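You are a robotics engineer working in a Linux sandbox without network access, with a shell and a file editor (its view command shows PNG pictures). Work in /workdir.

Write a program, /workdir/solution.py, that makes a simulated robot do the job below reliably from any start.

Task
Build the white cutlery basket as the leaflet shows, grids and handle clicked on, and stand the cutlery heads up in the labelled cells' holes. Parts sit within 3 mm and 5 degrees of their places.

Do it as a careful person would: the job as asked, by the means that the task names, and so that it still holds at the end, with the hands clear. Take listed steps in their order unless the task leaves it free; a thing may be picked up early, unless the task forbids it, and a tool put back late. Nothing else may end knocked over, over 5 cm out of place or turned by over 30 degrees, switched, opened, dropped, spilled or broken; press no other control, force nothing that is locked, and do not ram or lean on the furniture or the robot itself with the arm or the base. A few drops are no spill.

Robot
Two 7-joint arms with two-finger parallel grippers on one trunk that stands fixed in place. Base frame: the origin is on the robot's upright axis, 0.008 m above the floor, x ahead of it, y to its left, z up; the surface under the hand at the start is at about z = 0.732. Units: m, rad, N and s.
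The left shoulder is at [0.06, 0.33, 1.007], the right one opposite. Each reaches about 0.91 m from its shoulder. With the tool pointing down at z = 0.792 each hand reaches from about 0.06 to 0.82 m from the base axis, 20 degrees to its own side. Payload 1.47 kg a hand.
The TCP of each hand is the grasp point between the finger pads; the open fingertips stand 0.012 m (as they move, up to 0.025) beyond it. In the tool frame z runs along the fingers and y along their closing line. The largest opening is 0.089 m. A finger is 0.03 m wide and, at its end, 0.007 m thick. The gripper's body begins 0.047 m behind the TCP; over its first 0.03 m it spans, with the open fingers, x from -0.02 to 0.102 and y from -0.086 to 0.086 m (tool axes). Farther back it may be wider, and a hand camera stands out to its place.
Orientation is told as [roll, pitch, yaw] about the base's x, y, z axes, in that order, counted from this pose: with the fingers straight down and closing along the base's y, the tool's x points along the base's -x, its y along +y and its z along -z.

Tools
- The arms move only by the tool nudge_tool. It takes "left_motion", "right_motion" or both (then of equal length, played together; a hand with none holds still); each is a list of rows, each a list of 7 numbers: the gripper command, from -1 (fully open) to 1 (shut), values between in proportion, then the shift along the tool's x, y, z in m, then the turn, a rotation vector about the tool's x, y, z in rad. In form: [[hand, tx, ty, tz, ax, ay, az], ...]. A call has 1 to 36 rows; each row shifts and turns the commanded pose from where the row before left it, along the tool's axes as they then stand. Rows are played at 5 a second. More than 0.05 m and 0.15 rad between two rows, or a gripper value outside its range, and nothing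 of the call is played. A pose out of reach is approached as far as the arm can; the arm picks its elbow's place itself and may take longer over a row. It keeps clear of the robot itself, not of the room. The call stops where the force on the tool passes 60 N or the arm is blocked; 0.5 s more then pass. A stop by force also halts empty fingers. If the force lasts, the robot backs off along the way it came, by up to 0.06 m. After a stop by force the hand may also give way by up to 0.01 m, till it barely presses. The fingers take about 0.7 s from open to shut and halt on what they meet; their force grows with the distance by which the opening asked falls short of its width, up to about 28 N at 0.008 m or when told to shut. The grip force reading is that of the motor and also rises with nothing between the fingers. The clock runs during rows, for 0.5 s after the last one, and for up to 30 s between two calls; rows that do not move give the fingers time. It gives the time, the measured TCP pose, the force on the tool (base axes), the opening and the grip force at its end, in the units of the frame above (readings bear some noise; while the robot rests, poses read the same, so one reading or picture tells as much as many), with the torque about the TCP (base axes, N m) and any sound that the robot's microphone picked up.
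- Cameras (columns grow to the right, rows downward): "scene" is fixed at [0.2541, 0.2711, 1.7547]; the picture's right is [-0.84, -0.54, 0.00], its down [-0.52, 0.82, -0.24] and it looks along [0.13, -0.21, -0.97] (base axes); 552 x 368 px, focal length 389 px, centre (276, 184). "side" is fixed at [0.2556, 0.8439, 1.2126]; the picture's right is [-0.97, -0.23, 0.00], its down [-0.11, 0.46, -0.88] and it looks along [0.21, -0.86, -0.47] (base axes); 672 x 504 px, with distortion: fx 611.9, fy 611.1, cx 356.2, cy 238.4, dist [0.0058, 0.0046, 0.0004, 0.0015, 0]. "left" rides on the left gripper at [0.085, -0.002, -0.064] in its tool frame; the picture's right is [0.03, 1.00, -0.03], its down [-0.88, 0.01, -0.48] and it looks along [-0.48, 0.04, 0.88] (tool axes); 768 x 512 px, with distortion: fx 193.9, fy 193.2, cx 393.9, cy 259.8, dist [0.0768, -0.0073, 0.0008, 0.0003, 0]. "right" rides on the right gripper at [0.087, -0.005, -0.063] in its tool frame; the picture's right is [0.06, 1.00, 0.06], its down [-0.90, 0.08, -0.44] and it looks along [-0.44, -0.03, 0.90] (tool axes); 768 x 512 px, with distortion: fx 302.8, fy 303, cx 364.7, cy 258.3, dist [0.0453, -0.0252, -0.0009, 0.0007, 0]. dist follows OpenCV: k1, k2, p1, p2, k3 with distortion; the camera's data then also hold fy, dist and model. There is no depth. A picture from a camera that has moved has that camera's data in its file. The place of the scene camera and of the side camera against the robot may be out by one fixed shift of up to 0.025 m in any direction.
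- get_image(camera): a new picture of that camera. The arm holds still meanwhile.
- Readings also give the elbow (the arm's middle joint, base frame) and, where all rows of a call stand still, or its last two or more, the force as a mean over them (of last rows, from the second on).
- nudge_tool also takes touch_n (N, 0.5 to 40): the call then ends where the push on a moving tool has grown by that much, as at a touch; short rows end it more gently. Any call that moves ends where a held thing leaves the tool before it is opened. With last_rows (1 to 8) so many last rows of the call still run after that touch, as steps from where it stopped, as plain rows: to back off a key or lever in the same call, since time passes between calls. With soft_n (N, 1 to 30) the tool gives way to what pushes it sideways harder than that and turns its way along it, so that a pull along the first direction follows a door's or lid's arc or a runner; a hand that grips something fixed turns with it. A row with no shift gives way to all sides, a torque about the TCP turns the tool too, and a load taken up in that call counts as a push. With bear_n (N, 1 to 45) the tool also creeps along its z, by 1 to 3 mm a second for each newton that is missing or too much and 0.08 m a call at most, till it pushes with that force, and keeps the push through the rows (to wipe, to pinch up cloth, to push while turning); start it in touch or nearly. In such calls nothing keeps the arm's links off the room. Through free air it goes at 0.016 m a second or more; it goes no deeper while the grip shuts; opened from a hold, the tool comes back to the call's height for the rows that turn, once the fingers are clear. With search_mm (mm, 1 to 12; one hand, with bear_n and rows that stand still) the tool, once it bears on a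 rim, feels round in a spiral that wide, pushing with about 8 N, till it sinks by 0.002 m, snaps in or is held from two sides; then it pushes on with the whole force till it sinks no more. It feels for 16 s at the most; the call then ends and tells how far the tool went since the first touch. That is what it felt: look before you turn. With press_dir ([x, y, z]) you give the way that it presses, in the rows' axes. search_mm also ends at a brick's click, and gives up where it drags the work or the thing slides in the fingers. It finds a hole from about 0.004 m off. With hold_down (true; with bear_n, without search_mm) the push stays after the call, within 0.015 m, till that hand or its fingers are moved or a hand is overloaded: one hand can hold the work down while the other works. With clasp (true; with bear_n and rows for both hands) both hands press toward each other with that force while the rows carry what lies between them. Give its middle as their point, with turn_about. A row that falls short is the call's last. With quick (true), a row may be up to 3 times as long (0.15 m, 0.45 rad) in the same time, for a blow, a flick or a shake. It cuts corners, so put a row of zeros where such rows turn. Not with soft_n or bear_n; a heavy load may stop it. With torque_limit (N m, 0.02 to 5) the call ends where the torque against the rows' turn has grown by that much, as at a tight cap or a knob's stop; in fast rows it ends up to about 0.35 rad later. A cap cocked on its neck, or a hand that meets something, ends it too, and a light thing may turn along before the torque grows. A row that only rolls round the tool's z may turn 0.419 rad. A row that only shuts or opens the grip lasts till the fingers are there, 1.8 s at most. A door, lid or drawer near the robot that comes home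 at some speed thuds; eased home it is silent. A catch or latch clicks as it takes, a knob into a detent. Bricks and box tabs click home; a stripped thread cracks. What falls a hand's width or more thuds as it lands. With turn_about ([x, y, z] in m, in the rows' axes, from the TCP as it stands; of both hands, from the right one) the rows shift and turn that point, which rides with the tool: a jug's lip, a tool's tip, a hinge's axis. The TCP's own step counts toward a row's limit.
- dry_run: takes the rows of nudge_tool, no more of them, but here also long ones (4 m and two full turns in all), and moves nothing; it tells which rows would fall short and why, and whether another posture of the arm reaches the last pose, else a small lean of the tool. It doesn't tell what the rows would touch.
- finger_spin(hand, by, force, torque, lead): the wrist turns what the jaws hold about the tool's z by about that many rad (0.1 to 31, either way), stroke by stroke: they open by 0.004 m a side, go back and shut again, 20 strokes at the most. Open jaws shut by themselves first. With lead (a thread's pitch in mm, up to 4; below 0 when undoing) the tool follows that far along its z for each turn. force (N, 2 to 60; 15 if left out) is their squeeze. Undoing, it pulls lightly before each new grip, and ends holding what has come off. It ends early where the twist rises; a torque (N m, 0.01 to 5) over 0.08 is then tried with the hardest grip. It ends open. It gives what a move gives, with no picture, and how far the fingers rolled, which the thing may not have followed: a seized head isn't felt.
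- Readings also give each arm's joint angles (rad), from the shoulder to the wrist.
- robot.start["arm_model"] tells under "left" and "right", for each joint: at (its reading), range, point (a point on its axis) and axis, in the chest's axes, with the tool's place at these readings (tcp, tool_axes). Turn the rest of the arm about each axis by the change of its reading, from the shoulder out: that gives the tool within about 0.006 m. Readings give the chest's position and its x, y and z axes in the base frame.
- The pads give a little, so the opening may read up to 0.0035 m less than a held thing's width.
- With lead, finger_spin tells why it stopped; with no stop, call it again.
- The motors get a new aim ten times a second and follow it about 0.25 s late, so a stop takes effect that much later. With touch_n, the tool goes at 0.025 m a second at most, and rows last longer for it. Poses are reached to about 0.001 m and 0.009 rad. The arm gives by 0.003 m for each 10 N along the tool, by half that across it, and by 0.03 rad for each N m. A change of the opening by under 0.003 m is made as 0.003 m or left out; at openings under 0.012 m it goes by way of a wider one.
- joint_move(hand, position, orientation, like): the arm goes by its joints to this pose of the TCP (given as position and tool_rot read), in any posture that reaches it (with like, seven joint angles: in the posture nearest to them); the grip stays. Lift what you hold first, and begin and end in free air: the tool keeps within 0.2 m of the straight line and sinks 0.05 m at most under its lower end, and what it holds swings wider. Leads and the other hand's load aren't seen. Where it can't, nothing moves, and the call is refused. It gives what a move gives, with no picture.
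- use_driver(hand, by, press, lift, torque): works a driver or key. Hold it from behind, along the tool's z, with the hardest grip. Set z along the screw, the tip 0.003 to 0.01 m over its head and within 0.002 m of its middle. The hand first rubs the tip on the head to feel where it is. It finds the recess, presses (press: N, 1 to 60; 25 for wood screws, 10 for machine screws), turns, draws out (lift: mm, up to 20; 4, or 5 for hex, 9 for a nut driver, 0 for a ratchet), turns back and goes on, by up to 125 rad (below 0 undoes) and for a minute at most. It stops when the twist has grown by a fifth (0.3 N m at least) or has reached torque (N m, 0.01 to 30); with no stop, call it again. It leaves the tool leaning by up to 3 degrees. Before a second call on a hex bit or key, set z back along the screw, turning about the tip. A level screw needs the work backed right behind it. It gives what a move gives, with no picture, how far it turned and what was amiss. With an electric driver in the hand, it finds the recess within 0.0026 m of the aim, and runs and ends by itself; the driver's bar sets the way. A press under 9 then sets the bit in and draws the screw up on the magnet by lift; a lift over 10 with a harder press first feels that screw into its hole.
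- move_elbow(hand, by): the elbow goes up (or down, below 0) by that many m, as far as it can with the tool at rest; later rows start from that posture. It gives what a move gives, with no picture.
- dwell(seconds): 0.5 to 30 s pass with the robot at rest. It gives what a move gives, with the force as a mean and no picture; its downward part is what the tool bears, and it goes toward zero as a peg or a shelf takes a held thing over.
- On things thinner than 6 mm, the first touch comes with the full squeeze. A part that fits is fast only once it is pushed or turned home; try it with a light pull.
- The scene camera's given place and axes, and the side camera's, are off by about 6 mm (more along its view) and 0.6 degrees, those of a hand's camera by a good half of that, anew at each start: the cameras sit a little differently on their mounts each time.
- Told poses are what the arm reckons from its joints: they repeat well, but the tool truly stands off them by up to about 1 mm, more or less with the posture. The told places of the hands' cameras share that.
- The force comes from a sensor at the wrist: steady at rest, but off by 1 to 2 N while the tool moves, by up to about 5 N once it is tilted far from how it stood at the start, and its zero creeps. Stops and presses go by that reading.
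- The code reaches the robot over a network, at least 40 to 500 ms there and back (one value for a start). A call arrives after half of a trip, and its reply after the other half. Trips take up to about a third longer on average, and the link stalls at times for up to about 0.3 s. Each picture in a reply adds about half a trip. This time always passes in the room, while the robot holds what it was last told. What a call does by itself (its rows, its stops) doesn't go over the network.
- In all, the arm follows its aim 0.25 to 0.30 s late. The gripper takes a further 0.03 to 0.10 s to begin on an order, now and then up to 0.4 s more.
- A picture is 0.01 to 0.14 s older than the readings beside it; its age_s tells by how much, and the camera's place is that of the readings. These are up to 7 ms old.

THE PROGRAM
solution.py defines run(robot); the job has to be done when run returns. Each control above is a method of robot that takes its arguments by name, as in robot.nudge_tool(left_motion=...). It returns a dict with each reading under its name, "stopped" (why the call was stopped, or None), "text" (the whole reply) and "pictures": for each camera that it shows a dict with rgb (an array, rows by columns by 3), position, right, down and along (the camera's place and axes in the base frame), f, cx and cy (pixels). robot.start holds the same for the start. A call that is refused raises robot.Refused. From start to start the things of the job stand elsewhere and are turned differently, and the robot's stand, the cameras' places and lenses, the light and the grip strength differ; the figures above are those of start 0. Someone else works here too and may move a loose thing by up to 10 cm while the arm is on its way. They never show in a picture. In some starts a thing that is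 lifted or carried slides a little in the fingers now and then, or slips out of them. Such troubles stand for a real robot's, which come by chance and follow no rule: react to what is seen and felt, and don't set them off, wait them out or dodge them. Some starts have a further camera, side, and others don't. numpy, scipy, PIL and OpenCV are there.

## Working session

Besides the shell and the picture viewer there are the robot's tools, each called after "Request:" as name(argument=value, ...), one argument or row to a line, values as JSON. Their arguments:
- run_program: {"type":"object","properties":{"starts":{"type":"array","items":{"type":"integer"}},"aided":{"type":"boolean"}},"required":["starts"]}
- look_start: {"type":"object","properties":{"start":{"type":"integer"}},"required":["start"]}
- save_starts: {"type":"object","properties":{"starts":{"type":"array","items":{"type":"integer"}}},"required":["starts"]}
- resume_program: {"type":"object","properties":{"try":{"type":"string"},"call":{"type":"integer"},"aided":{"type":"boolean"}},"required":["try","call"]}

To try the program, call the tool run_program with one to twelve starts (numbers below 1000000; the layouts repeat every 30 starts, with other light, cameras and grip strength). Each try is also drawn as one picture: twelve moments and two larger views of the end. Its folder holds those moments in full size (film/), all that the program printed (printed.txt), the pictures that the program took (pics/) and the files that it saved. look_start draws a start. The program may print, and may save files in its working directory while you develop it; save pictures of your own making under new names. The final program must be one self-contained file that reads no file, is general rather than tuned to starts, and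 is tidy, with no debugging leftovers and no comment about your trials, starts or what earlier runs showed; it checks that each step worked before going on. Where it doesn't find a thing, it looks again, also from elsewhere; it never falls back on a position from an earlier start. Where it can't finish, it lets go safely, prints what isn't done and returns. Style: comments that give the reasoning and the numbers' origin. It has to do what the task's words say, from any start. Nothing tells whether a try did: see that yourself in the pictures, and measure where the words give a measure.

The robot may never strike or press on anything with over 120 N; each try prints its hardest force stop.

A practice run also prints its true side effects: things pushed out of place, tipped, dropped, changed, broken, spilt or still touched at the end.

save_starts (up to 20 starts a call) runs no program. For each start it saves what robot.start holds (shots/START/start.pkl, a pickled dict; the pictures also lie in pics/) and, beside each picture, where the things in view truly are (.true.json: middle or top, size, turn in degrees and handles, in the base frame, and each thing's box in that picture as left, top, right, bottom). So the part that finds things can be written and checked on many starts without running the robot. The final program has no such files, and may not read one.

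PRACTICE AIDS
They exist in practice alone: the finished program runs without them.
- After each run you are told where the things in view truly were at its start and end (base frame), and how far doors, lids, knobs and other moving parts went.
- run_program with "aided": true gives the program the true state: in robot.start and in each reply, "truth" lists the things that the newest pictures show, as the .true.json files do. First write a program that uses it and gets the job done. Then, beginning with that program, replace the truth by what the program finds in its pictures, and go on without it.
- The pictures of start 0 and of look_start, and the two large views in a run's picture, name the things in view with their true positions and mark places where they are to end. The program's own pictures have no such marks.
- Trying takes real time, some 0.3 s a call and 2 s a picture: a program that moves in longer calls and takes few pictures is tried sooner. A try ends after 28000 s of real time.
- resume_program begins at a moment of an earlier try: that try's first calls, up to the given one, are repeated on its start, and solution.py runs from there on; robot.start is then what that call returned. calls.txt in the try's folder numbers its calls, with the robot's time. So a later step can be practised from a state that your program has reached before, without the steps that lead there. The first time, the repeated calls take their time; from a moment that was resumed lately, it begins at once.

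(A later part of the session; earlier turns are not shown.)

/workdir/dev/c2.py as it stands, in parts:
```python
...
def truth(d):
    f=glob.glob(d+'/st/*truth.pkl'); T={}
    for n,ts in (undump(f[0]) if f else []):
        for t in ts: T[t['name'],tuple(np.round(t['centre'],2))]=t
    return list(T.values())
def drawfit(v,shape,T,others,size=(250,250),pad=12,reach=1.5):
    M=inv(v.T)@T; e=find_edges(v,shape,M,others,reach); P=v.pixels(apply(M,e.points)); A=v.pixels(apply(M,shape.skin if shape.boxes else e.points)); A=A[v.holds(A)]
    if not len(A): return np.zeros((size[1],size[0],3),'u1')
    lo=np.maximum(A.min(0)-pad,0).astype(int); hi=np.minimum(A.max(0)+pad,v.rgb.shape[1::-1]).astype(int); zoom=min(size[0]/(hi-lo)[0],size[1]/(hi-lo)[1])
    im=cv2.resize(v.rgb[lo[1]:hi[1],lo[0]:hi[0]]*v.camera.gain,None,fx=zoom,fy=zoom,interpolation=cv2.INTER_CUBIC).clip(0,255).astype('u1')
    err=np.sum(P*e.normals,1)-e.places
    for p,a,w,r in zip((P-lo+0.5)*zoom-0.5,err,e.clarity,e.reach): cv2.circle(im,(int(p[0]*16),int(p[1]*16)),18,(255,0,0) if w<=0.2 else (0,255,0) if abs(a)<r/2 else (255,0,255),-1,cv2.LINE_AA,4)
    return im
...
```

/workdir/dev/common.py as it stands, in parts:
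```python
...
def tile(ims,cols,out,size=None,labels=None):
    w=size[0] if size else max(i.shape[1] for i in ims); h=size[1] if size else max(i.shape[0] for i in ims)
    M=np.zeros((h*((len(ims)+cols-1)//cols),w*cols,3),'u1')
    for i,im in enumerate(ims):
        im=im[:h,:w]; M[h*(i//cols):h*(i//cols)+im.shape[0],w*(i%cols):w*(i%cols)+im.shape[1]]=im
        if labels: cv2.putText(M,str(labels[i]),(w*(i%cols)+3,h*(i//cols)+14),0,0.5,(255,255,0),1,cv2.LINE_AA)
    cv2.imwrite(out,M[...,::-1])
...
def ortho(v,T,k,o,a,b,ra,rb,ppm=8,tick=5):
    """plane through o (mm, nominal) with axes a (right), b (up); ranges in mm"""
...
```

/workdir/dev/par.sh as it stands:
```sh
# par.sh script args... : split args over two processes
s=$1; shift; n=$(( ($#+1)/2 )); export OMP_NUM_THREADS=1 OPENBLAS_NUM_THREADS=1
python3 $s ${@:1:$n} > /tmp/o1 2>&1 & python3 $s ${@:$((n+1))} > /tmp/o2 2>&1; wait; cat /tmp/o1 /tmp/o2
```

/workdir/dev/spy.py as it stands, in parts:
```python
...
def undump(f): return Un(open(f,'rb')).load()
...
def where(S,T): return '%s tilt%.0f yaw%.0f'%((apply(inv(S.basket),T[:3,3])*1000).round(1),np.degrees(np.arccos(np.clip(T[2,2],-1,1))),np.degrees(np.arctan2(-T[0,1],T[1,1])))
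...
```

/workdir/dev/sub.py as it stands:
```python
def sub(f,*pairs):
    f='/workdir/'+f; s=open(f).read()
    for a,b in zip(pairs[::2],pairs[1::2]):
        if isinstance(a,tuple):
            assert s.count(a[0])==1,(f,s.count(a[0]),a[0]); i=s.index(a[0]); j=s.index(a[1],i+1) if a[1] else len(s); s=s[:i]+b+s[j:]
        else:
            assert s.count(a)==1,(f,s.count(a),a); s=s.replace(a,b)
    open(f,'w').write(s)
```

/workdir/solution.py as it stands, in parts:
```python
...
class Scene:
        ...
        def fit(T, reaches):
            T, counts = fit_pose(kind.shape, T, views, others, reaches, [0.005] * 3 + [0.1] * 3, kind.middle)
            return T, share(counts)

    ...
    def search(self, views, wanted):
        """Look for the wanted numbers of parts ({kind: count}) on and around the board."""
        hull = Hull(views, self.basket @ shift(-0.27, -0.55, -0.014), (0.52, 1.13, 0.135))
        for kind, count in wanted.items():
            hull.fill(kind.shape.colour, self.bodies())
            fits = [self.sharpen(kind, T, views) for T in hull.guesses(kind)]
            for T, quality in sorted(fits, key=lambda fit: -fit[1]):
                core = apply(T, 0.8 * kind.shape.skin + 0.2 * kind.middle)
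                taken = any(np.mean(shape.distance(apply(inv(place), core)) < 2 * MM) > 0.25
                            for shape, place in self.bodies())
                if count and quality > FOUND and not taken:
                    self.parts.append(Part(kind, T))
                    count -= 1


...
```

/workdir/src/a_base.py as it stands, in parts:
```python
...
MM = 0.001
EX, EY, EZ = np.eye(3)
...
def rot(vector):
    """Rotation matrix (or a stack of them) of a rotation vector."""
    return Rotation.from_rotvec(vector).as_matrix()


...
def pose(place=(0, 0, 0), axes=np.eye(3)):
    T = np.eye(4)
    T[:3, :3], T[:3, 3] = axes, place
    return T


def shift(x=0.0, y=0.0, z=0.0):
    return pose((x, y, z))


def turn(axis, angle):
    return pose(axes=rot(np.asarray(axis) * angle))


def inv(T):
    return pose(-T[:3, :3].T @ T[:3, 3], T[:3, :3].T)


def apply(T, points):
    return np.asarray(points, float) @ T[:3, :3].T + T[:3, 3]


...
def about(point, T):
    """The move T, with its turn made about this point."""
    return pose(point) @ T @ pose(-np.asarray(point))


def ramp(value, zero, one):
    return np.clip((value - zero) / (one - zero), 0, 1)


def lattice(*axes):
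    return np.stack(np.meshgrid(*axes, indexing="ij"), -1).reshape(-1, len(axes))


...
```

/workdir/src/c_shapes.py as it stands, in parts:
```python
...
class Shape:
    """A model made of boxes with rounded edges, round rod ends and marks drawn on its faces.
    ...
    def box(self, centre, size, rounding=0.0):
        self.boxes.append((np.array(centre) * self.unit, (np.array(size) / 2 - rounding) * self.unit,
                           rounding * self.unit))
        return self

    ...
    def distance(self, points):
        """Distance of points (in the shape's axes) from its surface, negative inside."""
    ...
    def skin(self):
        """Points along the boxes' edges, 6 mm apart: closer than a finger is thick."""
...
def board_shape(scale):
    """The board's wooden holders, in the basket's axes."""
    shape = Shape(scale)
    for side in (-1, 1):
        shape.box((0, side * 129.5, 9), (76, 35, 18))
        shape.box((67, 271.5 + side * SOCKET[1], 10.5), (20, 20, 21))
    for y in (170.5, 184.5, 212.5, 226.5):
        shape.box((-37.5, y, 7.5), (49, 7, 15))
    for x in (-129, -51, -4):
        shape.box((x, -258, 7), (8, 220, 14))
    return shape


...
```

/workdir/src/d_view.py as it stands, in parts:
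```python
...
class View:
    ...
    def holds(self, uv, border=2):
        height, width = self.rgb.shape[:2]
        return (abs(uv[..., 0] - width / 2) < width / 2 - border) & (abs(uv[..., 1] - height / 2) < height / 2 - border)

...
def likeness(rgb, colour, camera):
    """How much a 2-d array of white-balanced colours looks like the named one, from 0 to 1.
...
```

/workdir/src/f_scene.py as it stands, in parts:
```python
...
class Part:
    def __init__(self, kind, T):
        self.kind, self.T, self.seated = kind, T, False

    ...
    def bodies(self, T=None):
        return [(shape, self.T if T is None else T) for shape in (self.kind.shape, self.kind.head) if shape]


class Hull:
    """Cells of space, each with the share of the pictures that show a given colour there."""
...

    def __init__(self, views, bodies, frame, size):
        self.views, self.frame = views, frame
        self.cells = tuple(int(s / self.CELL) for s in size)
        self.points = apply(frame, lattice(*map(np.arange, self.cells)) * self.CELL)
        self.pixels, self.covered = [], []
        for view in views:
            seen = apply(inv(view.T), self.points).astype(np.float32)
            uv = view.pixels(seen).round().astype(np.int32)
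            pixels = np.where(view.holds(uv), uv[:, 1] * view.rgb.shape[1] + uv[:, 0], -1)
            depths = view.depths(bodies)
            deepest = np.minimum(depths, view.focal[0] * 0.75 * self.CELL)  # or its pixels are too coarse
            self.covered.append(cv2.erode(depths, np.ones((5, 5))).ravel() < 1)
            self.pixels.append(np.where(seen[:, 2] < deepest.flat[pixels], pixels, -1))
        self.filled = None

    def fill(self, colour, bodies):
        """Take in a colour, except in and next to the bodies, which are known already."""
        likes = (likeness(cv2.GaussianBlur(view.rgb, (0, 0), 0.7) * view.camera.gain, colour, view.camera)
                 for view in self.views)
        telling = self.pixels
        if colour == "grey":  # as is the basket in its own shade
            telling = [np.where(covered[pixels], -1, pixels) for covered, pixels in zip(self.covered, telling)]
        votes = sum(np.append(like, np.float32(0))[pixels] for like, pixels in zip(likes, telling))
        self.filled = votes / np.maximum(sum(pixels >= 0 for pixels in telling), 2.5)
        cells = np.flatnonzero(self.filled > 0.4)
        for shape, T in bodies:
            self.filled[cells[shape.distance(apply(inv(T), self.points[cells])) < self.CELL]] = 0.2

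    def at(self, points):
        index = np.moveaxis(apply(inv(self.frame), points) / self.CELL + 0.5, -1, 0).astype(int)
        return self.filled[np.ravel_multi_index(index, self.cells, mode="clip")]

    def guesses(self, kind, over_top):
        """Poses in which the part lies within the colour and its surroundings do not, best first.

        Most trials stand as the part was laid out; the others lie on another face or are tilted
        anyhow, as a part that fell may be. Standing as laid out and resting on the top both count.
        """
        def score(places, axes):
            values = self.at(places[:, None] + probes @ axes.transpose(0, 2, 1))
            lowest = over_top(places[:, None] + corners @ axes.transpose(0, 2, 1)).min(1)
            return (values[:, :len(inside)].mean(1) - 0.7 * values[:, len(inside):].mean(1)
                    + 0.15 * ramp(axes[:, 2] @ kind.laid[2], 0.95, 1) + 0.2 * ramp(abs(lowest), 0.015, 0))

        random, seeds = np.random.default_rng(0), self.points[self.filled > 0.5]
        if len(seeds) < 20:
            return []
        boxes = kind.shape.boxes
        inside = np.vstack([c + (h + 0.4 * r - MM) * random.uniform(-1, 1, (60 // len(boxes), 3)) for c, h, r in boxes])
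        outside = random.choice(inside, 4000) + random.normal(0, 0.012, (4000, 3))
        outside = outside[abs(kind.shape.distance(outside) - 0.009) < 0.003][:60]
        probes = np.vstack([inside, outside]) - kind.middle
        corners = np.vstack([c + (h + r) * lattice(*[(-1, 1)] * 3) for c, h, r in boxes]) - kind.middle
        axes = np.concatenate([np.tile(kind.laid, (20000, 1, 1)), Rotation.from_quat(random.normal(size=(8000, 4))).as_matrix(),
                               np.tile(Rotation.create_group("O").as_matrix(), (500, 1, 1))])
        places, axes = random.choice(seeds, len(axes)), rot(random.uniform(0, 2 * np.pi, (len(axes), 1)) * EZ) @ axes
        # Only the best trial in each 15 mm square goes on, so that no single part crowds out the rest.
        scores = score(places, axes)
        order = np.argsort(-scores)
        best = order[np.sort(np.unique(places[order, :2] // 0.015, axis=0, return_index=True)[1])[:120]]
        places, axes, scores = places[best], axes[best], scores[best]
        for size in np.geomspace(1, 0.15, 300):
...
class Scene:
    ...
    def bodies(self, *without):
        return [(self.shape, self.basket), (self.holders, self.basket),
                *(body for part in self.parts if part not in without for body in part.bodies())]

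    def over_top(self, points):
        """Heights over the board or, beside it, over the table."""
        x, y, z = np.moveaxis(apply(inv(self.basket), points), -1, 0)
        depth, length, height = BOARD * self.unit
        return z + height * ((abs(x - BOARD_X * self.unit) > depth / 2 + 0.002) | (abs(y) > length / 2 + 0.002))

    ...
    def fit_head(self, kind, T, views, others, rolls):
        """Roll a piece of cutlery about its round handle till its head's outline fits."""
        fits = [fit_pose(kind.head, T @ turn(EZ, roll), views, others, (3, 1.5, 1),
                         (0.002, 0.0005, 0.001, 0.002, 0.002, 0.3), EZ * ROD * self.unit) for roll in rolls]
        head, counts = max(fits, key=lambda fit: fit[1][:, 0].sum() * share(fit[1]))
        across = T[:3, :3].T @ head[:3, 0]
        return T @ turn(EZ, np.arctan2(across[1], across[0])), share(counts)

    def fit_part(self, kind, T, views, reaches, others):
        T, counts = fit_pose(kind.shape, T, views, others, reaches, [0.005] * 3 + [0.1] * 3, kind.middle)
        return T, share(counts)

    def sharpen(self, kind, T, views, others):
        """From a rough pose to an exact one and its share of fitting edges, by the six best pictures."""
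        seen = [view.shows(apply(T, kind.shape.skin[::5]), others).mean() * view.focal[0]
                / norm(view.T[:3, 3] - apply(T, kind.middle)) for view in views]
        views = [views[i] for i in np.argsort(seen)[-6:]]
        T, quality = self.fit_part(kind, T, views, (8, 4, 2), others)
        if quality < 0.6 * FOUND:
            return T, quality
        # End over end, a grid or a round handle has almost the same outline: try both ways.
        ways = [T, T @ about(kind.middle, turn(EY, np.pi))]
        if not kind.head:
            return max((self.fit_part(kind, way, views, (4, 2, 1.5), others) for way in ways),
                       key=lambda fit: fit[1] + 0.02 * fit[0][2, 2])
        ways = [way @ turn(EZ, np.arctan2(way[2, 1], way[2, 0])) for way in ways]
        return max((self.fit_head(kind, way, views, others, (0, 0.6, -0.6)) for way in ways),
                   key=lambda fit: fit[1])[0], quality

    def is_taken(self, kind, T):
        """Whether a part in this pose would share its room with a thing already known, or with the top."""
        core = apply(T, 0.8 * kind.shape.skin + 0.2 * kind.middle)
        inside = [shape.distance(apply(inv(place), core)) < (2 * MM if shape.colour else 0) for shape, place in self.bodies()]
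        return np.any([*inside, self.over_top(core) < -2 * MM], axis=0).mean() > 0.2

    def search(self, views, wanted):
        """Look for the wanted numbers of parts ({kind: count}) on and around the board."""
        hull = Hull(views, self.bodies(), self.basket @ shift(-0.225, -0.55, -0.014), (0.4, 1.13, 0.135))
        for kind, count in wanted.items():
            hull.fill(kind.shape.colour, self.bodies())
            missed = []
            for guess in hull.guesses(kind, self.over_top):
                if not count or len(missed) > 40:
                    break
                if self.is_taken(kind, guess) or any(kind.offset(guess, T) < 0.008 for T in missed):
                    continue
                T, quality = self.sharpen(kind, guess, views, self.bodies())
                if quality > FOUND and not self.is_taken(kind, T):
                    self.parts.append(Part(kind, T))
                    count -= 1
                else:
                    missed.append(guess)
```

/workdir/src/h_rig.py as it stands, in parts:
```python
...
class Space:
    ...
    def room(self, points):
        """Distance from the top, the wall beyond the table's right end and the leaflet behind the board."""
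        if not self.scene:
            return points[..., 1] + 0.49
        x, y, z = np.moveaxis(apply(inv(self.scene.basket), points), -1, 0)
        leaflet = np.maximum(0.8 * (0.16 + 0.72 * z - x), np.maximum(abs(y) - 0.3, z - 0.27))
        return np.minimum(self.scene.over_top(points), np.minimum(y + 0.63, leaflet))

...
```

View /workdir/v/a.png

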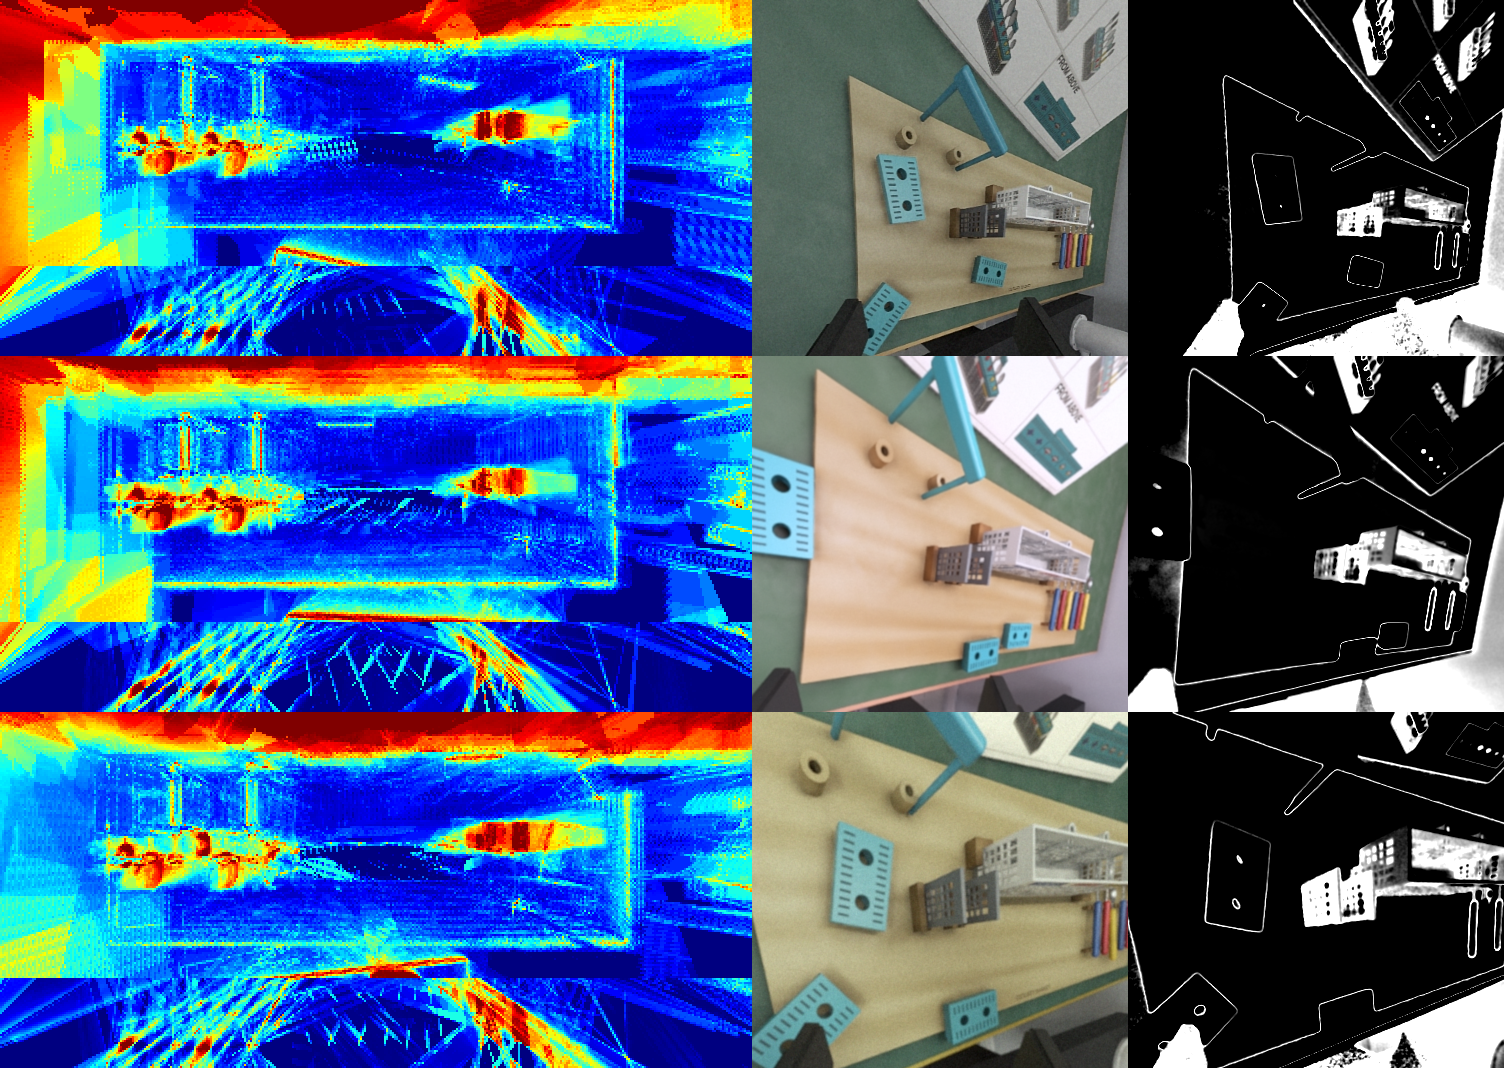

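```bash
cd /workdir && PYTHONPATH=dev python3 - <<'E'
from sub import sub
sub('src/f_scene.py',('        likes = (likeness(cv2','    def guesses'),'''        votes, voters = 0, 0
        for view, pixels, covered in zip(self.views, self.pixels, self.covered):
            if colour == "grey":  # as is the basket in its own shade
                pixels = np.where(covered[pixels], -1, pixels)
            like = likeness(cv2.GaussianBlur(view.rgb, (0, 0), 0.7) * view.camera.gain, colour, view.camera)
            like = cv2.morphologyEx(like, cv2.MORPH_CLOSE, np.ones((5, 5)))  # over slits and meshes
            soft = cv2.GaussianBlur(like, (0, 0), 2.5)
            both = np.vstack([np.dstack([like, 4 * soft * (1 - soft)]).reshape(-1, 2), np.zeros(2, np.float32)])
            votes, voters = votes + both.take(pixels, axis=0), voters + (pixels >= 0)
        self.filled, self.edged = votes.T / np.maximum(voters, 2.5)
        cells = np.flatnonzero(self.filled > 0.4)
        for shape, T in bodies:
            self.filled[cells[shape.distance(apply(inv(T), self.points[cells])) < self.CELL]] = 0.2

    def cell(self, points):
        index = np.moveaxis(apply(inv(self.frame), points) / self.CELL + 0.5, -1, 0).astype(int)
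        return np.ravel_multi_index(index, self.cells, mode="clip")

''','self.filled = None','self.filled = self.edged = None',
('            values = self.at(','        random, seeds'),'''            core, skin, ends = (places[:, None] + (p - kind.middle) @ axes.transpose(0, 2, 1) for p in probes)
            return (np.sqrt(self.filled[self.cell(core)].mean(1) * self.edged[self.cell(skin)].mean(1))
                    + 0.1 * ramp(axes[:, 2] @ kind.laid[2], 0.95, 1) + 0.1 * ramp(abs(over_top(ends).min(1)), 0.015, 0))

''',('        inside = np.vstack([c + (h + 0.4','        axes = np.concatenate('),'''        probes = (np.vstack([c + (h + 0.4 * r - MM) * random.uniform(-1, 1, (40 // len(boxes), 3)) for c, h, r in boxes]),
                  random.permutation(kind.shape.skin)[:60],
                  np.vstack([c + (h + r) * lattice(*[(-1, 1)] * 3) for c, h, r in boxes]))
''')
E
cat > dev/t20.py <<'E'
exec(open('dev/c2.py').read())
ims=[]
for n in ('0','24','27'):
    S,V,W=undump(glob.glob('runs/013_start%s/st/*search.pkl'%n)[0]); vs=[v for v in V if v.hand=='left']
    ims+=[ortho(v,S.basket,S.unit/MM,(0,0,15),EY,EX,(150,245),(-75,0),5) for v in (vs[3],vs[6])]
tile(ims,3,'v/a.png')
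E
python3 dev/t20.py; sed -i 's/len(missed) > 40/len(missed) > 8/' src/f_scene.py; bash dev/par.sh dev/t11.py 7 16 0 1 11 12 13 21 24 27 | cut -c1-250 | grep -v '^  '
```

```text
src/f_scene.py:71: RuntimeWarning: invalid value encountered in sqrt
t0 t 10.7 10 d:9/82,17/81,10/81,5/81,10/81,10/81,10/81,8/81,8/81 g:93/98,93/97,83/93 h:93/89 f:88/95,89/91 s:89/91,87/90 t:85/91,81/89
t1 t 10.1 10 d:0/86,0/86,0/86,0/86,0/86,0/86,0/86,0/85,0/85 g:93/94,93/90,94/89 h:94/87 f:88/90,89/89 s:89/91,92/91 t:91/90,88/87
11 t 11.6 7 d:6/84,8/83,11/82,12/81,6/81,12/81,10/81,5/80,41/80 g:88/97,81/94,56/83,35/81,41/80,30/79,29/79,57/77,22/71,28/70,23/68 h:88/85 f:92/92,89/90 s:88/90,85/90 t:7/96,11/96,43/95,8/95,45/95,21/93,39/93,45/93,5/92
16 t 10.1 11 d:30/87,28/86,25/86,26/86,29/85,26/81,24/81,64/81,0/79,0/79 g:94/94,92/93,95/92 h:93/78 f:93/94,93/92 s:88/93,90/92 t:88/92,94/91
t7 t 9.9 10 d:34/90,32/89,52/89,35/89,30/86,24/86,27/85,31/85,50/85 g:84/99,79/94,65/90 h:74/78 f:86/95,82/90 s:85/92,85/90 t:84/91,84/90
12 t 10.8 10 d:2/86,0/85,0/84,0/84,0/84,0/84,1/84,0/84,3/84 g:92/99,93/97,84/97 h:95/85 f:89/94,90/90 s:87/93,88/91 t:86/91,90/90
13 t 9.9 10 d:16/90,11/90,13/88,19/87,15/87,10/87,16/86,13/86,18/86 g:96/95,91/93,90/88 h:95/78 f:90/94,89/91 s:88/94,90/92 t:87/91,85/88
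21 t 9.5 10 d:0/83,19/83,0/83,0/83,0/83,1/83,1/83,1/83,6/83 g:83/99,89/97,88/96 h:93/87 f:89/93,90/92 s:87/95,89/93 t:89/93,79/93
24 t 9.9 10 d:9/86,19/86,13/85,9/85,4/85,7/85,5/85,9/84,7/84 g:86/92,88/92,85/89 h:93/89 f:89/93,88/93 s:86/92,88/91 t:91/93,87/91
27 t 9.7 10 d:3/89,10/88,11/86,5/85,1/83,0/82,5/82,1/81,0/81 g:90/94,88/93,87/90 h:91/85 f:89/92,89/91 s:85/93,87/90 t:87/93,91/89
```

View /workdir/v/a.png

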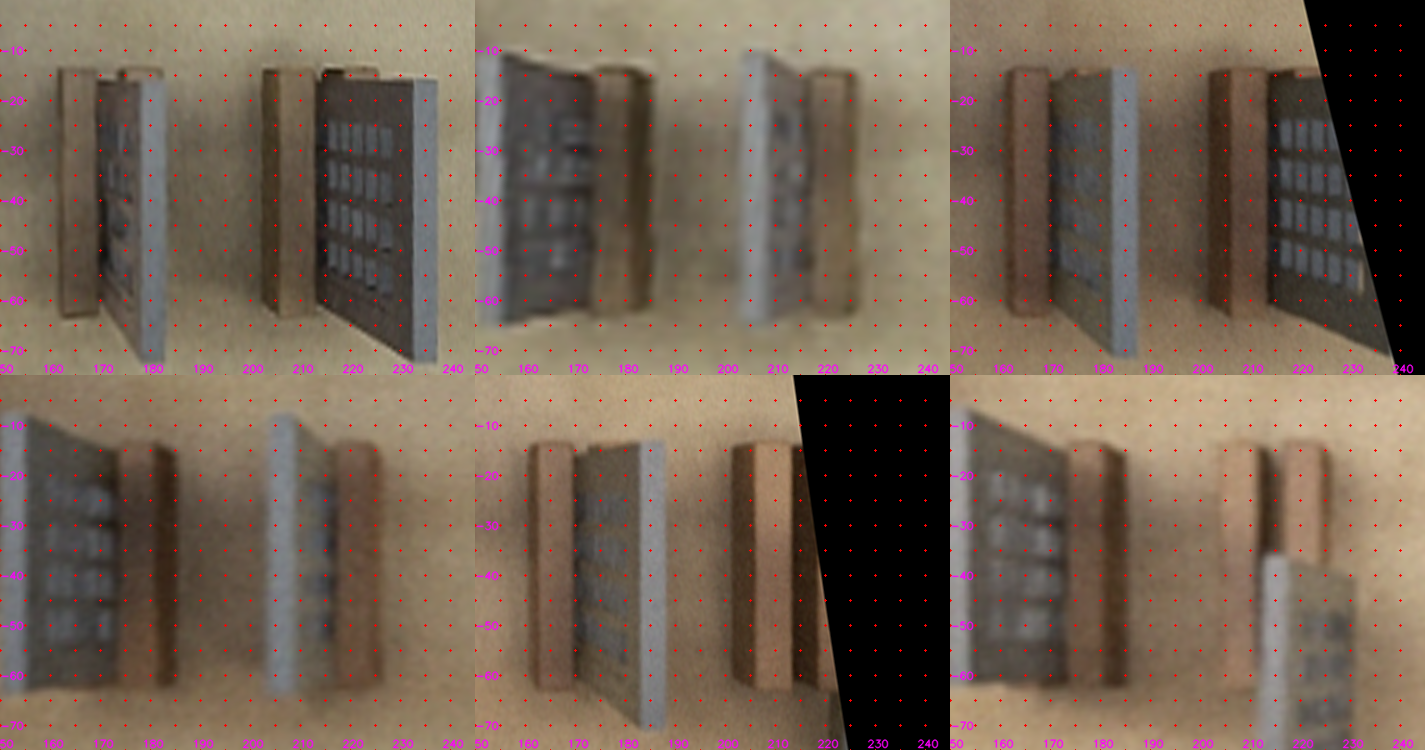

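```bash
cd /workdir && PYTHONPATH=dev python3 - <<'E'
from sub import sub
sub('src/c_shapes.py','(170.5, 184.5, 212.5, 226.5)','(165.5, 177.7, 208.8, 221)')
sub('src/f_scene.py',('        self.pixels, self.covered = [], []','    def guesses'),'''        self.pixels, self.covered = [], []
        top = Shape().box(np.array(size) / MM * [0.5, 0.5, 0], np.array(size) / MM * [1, 1, 0.01])
        for view in views:
            seen = apply(inv(view.T), self.points).astype(np.float32)
            uv = view.pixels(seen).round().astype(np.int32)
            pixels = np.where(view.holds(uv), uv[:, 1] * view.rgb.shape[1] + uv[:, 0], -1)
            # A pixel tells nothing if it is coarser than a cell or looks past the table into the room.
            depths = view.depths(bodies)
            deepest = np.minimum(depths, 0.75 * self.CELL * view.focal[0]) * (view.depths([(top, frame)]) < 1)
            self.pixels.append(np.where(seen[:, 2] < deepest.flat[pixels], pixels, -1))
            self.covered.append(cv2.erode(depths, np.ones((5, 5))).ravel() < 1)
        self.filled = None

    def fill(self, colour, bodies):
        """Take in a colour, except in and next to the bodies, which are known already."""
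        votes, voters = 0, 0
        for view, pixels, covered in zip(self.views, self.pixels, self.covered):
            if colour == "grey":  # as is the basket in its own shade
                pixels = np.where(covered[pixels], -1, pixels)
            like = likeness(cv2.GaussianBlur(view.rgb, (0, 0), 0.7) * view.camera.gain, colour, view.camera)
            like = cv2.morphologyEx(like, cv2.MORPH_CLOSE, np.ones((5, 5)))  # over slits and meshes
            votes, voters = votes + np.append(like, np.float32(0))[pixels], voters + (pixels >= 0)
        self.filled = (votes / np.maximum(voters, 2.5)) ** 2
        cells = np.flatnonzero(self.filled > 0.2)
        for shape, T in bodies:
            self.filled[cells[shape.distance(apply(inv(T), self.points[cells])) < self.CELL]] = 0.2

    def at(self, points):
        index = np.moveaxis(apply(inv(self.frame), points) / self.CELL + 0.5, -1, 0).astype(int)
        return self.filled[np.ravel_multi_index(index, self.cells, mode="clip")]

''',
('            core, skin, ends =','        random, seeds'),'''            core, halo, corners = (places[:, None] + (p - kind.middle) @ axes.transpose(0, 2, 1) for p in probes)
            return (self.at(core).mean(1) - 0.9 * self.at(halo).mean(1) + 0.1 * ramp(axes[:, 2] @ kind.laid[2], 0.95, 1)
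                    + 0.2 * ramp(abs(over_top(corners).min(1)), 0.015, 0))

''',('        probes = (np.vstack([c + (h + 0.4','        axes = np.concatenate('),'''        inside = np.vstack([c + (h + 0.4 * r - MM) * random.uniform(-1, 1, (60 // len(boxes), 3)) for c, h, r in boxes])
        outside = random.choice(kind.shape.skin, 4000) + random.normal(0, 0.008, (4000, 3))
        probes = (inside, outside[abs(kind.shape.distance(outside) - 0.008) < 0.002][:80],
                  np.vstack([c + (h + r) * lattice(*[(-1, 1)] * 3) for c, h, r in boxes]))
''','self.filled > 0.5]','self.filled > 0.35]',
'''            return max((self.fit_part(kind, way, views, (4, 2, 1.5), others) for way in ways),
''','''            # Edges a few mm apart are easily taken for each other, so start from either side, too.
            ways += [pose(0.003 * side * axis) @ T for axis in (T[:3, 1], EZ) for side in (-1, 1)]
            return max((self.fit_part(kind, way, views, (3, 2, 1.5), others) for way in ways),
''')
E
bash dev/par.sh dev/t11.py 7 16 0 1 11 12 13 21 24 27 | cut -c1-250 | grep -v '^    [fst]'
```

```text
t0 t 11.3 12 d:88/83,87/80 g:93/113,53/107,35/106,94/105,89/105 h:93/106 f:89/107,86/106 s:87/105,86/104 t:81/104,84/104
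t1 t 10.9 12 d:61/88,61/79,83/77,91/75 g:94/112,94/107,93/98 h:94/104 f:89/108,88/106 s:92/107,89/106 t:90/103,91/103
11 t 11.4 11 d:79/77,86/75 g:88/110,40/110,83/110,43/88,34/87,19/85,41/85,22/85,24/84,20/84,21/83 h:89/106 f:92/107,89/106 s:88/105,85/104 t:87/109,85/101
16 t 10.6 12 d:75/85,91/74 g:94/108,92/106,33/106,67/106 h:94/85 f:93/107,92/105 s:87/106,90/105 t:89/112,93/101
    divider [0.5 2.2 1.8] tilt9/5
t7 t 11.2 12 d:61/89,76/68 g:84/113,72/112,44/103,57/102,74/102 h:74/92 f:89/107,82/106 s:85/105,84/103 t:85/108,85/103
    grid [ 0.6  0.6 -2.5] tilt1/0
    handle [ 1.5  0.2 -3.8] tilt0/0
    divider [-0.5 -1.7 -3.4] tilt10/3
    divider [-0.3 -1.1 -2.9] tilt6/2
12 t 10.6 12 d:88/79,85/75 g:94/111,93/108,84/101 h:95/96 f:90/104,89/103 s:87/105,88/105 t:90/105,85/104
13 t 10.6 12 d:90/90,92/80 g:96/113,91/107,91/101 h:95/92 f:89/107,87/104 s:89/106,91/105 t:87/100,89/97
21 t 10.7 12 d:9/84,5/76,11/72,5/68,8/68,83/63,85/61 g:89/114,88/113,90/108 h:93/101 f:90/106,88/104 s:85/106,86/104 t:88/102,78/98
24 t 11.3 12 d:56/86,59/85,81/85,87/81 g:85/111,88/111,87/109 h:93/100 f:90/106,89/105 s:88/104,86/102 t:90/106,88/104
27 t 10.1 12 d:61/82,76/79 g:90/112,88/110,87/110 h:92/104 f:89/107,89/105 s:86/106,86/104 t:87/104,91/103
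    divider [-0.7  7.3  0.1] tilt10/2
```

```bash
cd /workdir && PYTHONPATH=dev python3 - <<'E'
from sub import sub
sub('src/f_scene.py',('    def __init__(self, views, bodies, frame, size)','            like = likeness('),'''    def __init__(self, scene, views):
        self.scene, self.views = scene, views
        self.frame, self.cells = scene.basket @ shift(-0.26, -0.55, -0.014), (142, 376, 45)
        self.points = apply(self.frame, lattice(*map(np.arange, self.cells)) * self.CELL)
        self.pixels, self.cluttered, self.filled = [], [], None
        table = [(Shape().box((-30, 0, -12), (390, 1150, 1)), scene.basket)]
        for view in views:
            seen = apply(inv(view.T), self.points).astype(np.float32)
            uv = view.pixels(seen).round().astype(np.int32)
            pixels = np.where(view.holds(uv), uv[:, 1] * view.rgb.shape[1] + uv[:, 0], -1)
            depths = view.depths(scene.bodies())
            deepest = np.minimum(depths, 0.75 * self.CELL * view.focal[0])  # or its pixels are too coarse
            self.pixels.append(np.where(seen[:, 2] < deepest.flat[pixels], pixels, -1))
            self.cluttered.append(((cv2.erode(depths, np.ones((5, 5))) < 1) | (view.depths(table) == 1)).ravel())

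    def fill(self, colour):
        """Take in a colour, except in and next to the things that are known already."""
        votes, voters = 0, 0
        for view, pixels, cluttered in zip(self.views, self.pixels, self.cluttered):
            if colour in ("grey", "yellow"):  # like shaded white and like wood: only a bare top sets them off
                pixels = np.where(cluttered[pixels], -1, pixels)
''','for shape, T in bodies:\n            self.filled[','for shape, T in self.scene.bodies():\n            self.filled[','def guesses(self, kind, over_top):','def guesses(self, kind):','abs(over_top(corners)','abs(self.scene.over_top(corners)',
'Hull(views, self.bodies(), self.basket @ shift(-0.225, -0.55, -0.014), (0.4, 1.13, 0.135))','Hull(self, views)','hull.fill(kind.shape.colour, self.bodies())','hull.fill(kind.shape.colour)','hull.guesses(kind, self.over_top)','hull.guesses(kind)',
('        # End over end, a grid','    def is_taken'),'''        # End over end, a grid or a round handle has almost the same outline, and edges a few mm
        # apart are easily taken for each other: so start afresh from there while that fits better.
        flip = about(kind.middle, turn(EY, np.pi))
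        if kind.head:
            ways = [way @ turn(EZ, np.arctan2(way[2, 1], way[2, 0])) for way in (T, T @ flip)]
            return max((self.fit_head(kind, way, views, others, (0, 0.6, -0.6)) for way in ways),
                       key=lambda fit: fit[1])[0], quality
        for _ in range(3):
            level = T @ about(kind.middle, pose(axes=rot(np.cross(np.round(T[2, :3]), T[2, :3]))))
            ways = [T, T @ flip] + [level @ pose(0.0035 * way) for way in (EY, -EY, EZ, -EZ)]
            before = quality
            T, quality = max((self.fit_part(kind, way, views, (4, 2, 1.5), others) for way in ways),
                             key=lambda fit: fit[1] + 0.02 * fit[0][2, 2])
            if quality < before + 0.03:
                break
        return T, quality

''')
E
bash dev/par.sh dev/t11.py 7 16 0 1 11 12 13 21 24 27 | cut -c1-250 | grep -v '^    [fst]'; sed -i 's/len(missed) > 8/len(missed) > 25/' src/f_scene.py
```

```text
t0 t 12.6 12 d:86/80,87/78 g:93/113,56/107,94/106,89/105 h:93/109 f:88/107,89/106 s:88/105,87/103 t:85/93,81/92
t1 t 11.3 12 d:85/87,91/77 g:94/112,94/109,93/97 h:94/98 f:89/105,89/105 s:92/107,89/106 t:91/95,88/95
11 t 11.6 12 d:83/78,82/77 g:87/112,83/110,65/88 h:89/105 f:92/106,89/106 s:88/105,85/105 t:86/96,86/92
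16 t 12.3 12 d:83/85,90/74 g:94/109,95/106,92/106 h:94/86 f:93/108,92/105 s:88/105,89/105 t:88/97,91/93
t7 t 12.8 11 d:49/90,61/84,22/74,20/73,27/70,23/69,32/69,35/67,15/62,16/60 g:73/112,84/112,75/102 h:74/92 f:89/107,82/106 s:85/105,84/103 t:84/103,85/96
    grid [ 0.7  0.7 -2.4] tilt1/0
    handle [ 1.5  0.2 -3.8] tilt0/0
    divider [ 0.2  3.7 -3.1] tilt1/3
12 t 11.9 12 d:90/81,85/74 g:93/111,93/108,84/101 h:95/100 f:90/107,89/106 s:87/106,88/105 t:89/95,87/94
13 t 11.2 12 d:90/92,93/78 g:96/114,91/107,90/102 h:95/90 f:89/106,88/104 s:88/106,90/104 t:87/91,87/89
21 t 12.5 12 d:39/75,7/74,5/74,17/70,11/70,83/64,30/62,8/62,80/62 g:89/114,88/112,90/107 h:93/103 f:88/106,90/106 s:86/106,86/105 t:77/89,78/88
24 t 11.8 10 d:56/89,28/72,15/71,17/66,35/65,24/63,25/62,22/61,23/61 g:85/112,88/110,87/108 h:93/102 f:89/107,88/105 s:88/104,87/103 t:87/93,91/91
27 t 12.4 12 d:62/83,69/79,60/78 g:90/109,88/109,33/108,87/106 h:92/108 f:89/106,89/105 s:87/105,86/105 t:91/98,86/91
    divider [0.3 6.9 0.3] tilt9/2
```

```bash
cd /workdir && cat > dev/t21.py <<'E'
exec(open('dev/c2.py').read())
ims=[];lab=[]
for n in sys.argv[1:]:
    d='runs/013_start%s'%n; S,V,W=undump(glob.glob(d+'/st/*search.pkl')[0]); S=Scene(S.basket,S.unit/MM); kind=S.kinds[0]
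    h=Hull(S,V); h.fill('grey'); G=h.guesses(kind); fp=Scene.fit_part; L=[]
    def f(s,kind,T,views,reaches,others):
        r=fp(s,kind,T,views,reaches,others); print('  ',where(S,T@pose(2*kind.middle)),'->',where(S,r[0]@pose(2*kind.middle)),round(r[1],2)); L.append(views); return r
    Scene.fit_part=f; print([apply(inv(S.basket),t['centre'])*1000 for t in truth(d) if 'div' in t['name']])
    T,q=S.sharpen(kind,G[0],V,S.bodies()); Scene.fit_part=fp
    ims+=[drawfit(w,kind.shape,T,S.bodies()) for w in L[-1]]
tile(ims,6,'v/a.png',(250,250))
E
python3 dev/t21.py 24 27
```

```text
[array([-38.3 , 218.09,  38.27]), array([-38.59, 174.52,  38.27])]
   [-35.9 174.7  77.4] tilt10 yaw-171 -> [-38.5 176.   77.3] tilt8 yaw-171 0.61
   [-38.5 176.   77.3] tilt8 yaw-171 -> [-38.5 176.   77.2] tilt3 yaw-171 0.65
   [-37.3 187.    0.9] tilt172 yaw-171 -> [-38.1 180.5   0.2] tilt177 yaw-171 0.66
   [-37.9 178.   77.7] tilt0 yaw-171 -> [-38.6 176.   77.2] tilt1 yaw-171 0.81
   [-37.9 185.   77.7] tilt0 yaw-171 -> [-38.2 183.2  78.3] tilt2 yaw-173 0.25
   [-37.9 181.5  81.2] tilt0 yaw-171 -> [-38.2 181.3  80.6] tilt3 yaw-171 0.39
   [-37.9 181.5  74.2] tilt0 yaw-171 -> [-38.1 178.9  74.2] tilt1 yaw-171 0.46
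   [-38.6 176.   77.2] tilt1 yaw-171 -> [-38.6 176.   77.2] tilt1 yaw-171 0.82
   [-38.7 175.1   0. ] tilt179 yaw-171 -> [-38.7 175.1   0. ] tilt179 yaw-171 0.82
   [-38.6 172.1  77.2] tilt0 yaw-171 -> [-38.1 172.   77. ] tilt6 yaw-170 0.42
   [-38.6 179.1  77.2] tilt0 yaw-171 -> [-38.6 179.2  78.4] tilt5 yaw-174 0.4
   [-38.6 175.6  80.7] tilt0 yaw-171 -> [-38.6 176.   77.2] tilt1 yaw-170 0.82
   [-38.6 175.6  73.7] tilt0 yaw-171 -> [-38.6 176.   77.2] tilt1 yaw-171 0.81
[array([-59.71, 219.92,  37.36]), array([-36.38, 168.61,  37.36])]
   [-41.  167.8  73.2] tilt15 yaw177 -> [-37.  169.5  74.1] tilt12 yaw-179 0.59
   [-37.  169.5  74.1] tilt12 yaw-179 -> [-37.  169.5  74.1] tilt12 yaw-179 0.58
   [-36.7 184.6   1.3] tilt168 yaw-179 -> [-36.8 184.7   1.4] tilt168 yaw-179 0.58
   [-36.9 173.5  74.9] tilt0 yaw-179 -> [-38.4 174.9  77.9] tilt2 yaw-180 0.31
   [-36.9 180.5  74.9] tilt0 yaw-179 -> [-37.3 180.2  70.9] tilt2 yaw-179 0.19
   [-36.9 177.   78.4] tilt0 yaw-179 -> [-37.4 176.9  79.5] tilt3 yaw-176 0.23
   [-36.9 177.   71.4] tilt0 yaw-179 -> [-37.  177.3  72.2] tilt2 yaw177 0.17
```

View /workdir/v/a.png

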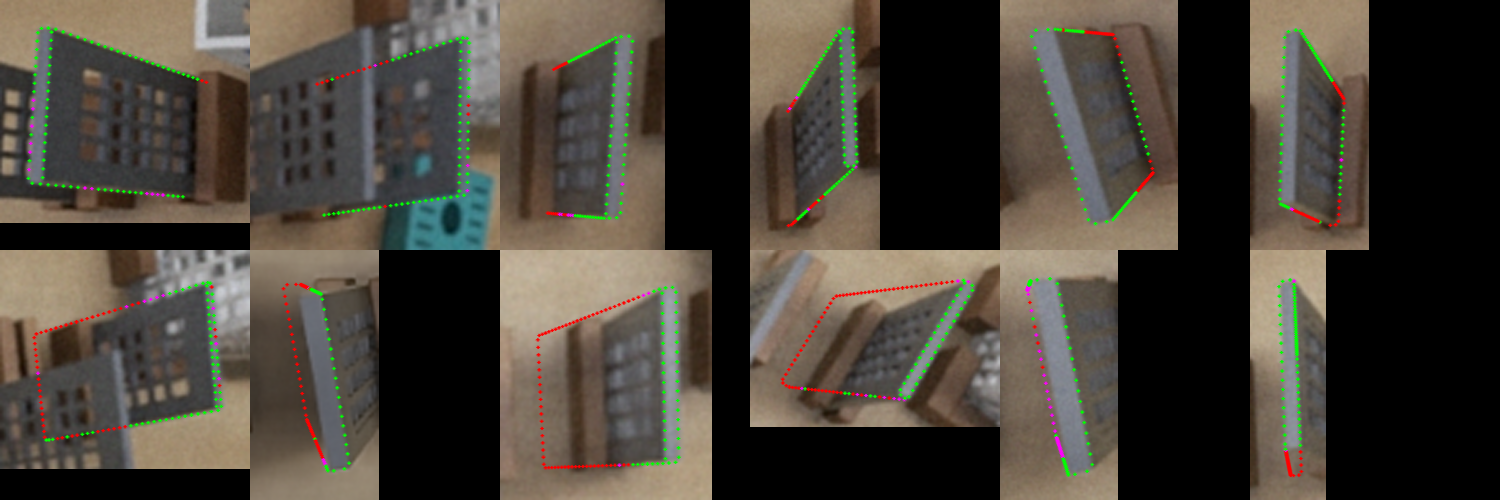

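```bash
cd /workdir && PYTHONPATH=dev python3 - <<'E'
from sub import sub
sub('src/f_scene.py',('            level = T @ about','            before = quality'),'''            up = np.round(T[2, :3])
            heights = kind.shape.skin @ up
            level = T @ about(kind.shape.skin[heights > heights.max() - MM].mean(0), turn(np.cross(up, T[2, :3]), 1))
            ways = [T, T @ flip, level] + [level @ pose(0.0035 * way) for way in (EY, -EY, EZ, -EZ)]
''')
E
bash dev/par.sh dev/t11.py 7 16 0 1 11 12 13 21 24 27 | cut -c1-250 | grep -v '^    [fst]'
```

```text
t0 t 13.4 12 d:86/80,88/78 g:93/113,56/107,94/106,89/105 h:93/110 f:88/107,89/106 s:88/105,87/103 t:85/93,81/92
t1 t 11.8 12 d:84/87,91/77 g:94/112,94/109,93/97 h:93/98 f:89/105,89/105 s:92/107,89/106 t:91/95,88/95
11 t 12.2 12 d:82/78,84/77 g:87/112,83/110,64/88 h:89/105 f:92/106,89/106 s:88/105,85/105 t:86/96,86/92
16 t 12.7 12 d:77/85,90/74 g:94/109,95/106,92/106 h:94/86 f:93/108,92/105 s:88/105,89/105 t:88/97,91/93
t7 t 16.0 11 d:67/90,73/88,21/74,20/73,28/70,23/69,41/69,35/67,16/62,16/60,19/59,31/57,14/53,50/52,16/52,15/52,20/50,7/50,14/50,21/50,15/50,16/50,14/49,12/48,23/48,33/48,14/47 g:73/112,84/112,74/102 h:74/92 f:89/107,82/106 s:85/105,84/103 t:84/103,85
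    grid [ 0.6  0.6 -2.5] tilt1/0
    handle [ 1.5  0.2 -3.8] tilt0/0
    divider [-0.4  3.8 -3.7] tilt1/3
12 t 12.7 12 d:90/81,85/74 g:93/111,93/108,84/101 h:95/99 f:90/107,89/106 s:87/106,88/105 t:89/95,87/94
13 t 12.3 12 d:90/92,92/78 g:96/114,91/107,90/102 h:95/90 f:89/106,88/104 s:88/106,90/104 t:87/91,87/89
21 t 13.6 12 d:39/75,7/74,5/74,17/70,11/70,83/64,30/62,8/62,84/62 g:89/114,88/112,90/107 h:93/103 f:88/106,90/106 s:86/106,86/105 t:77/89,78/88
24 t 13.9 12 d:81/89,19/71,21/66,88/65 g:85/112,88/110,87/108 h:93/102 f:89/107,88/105 s:88/104,87/103 t:87/93,91/91
27 t 12.9 12 d:73/83,76/79 g:90/109,88/109,33/108,87/106 h:92/108 f:89/106,89/105 s:87/105,86/105 t:91/98,86/91
```

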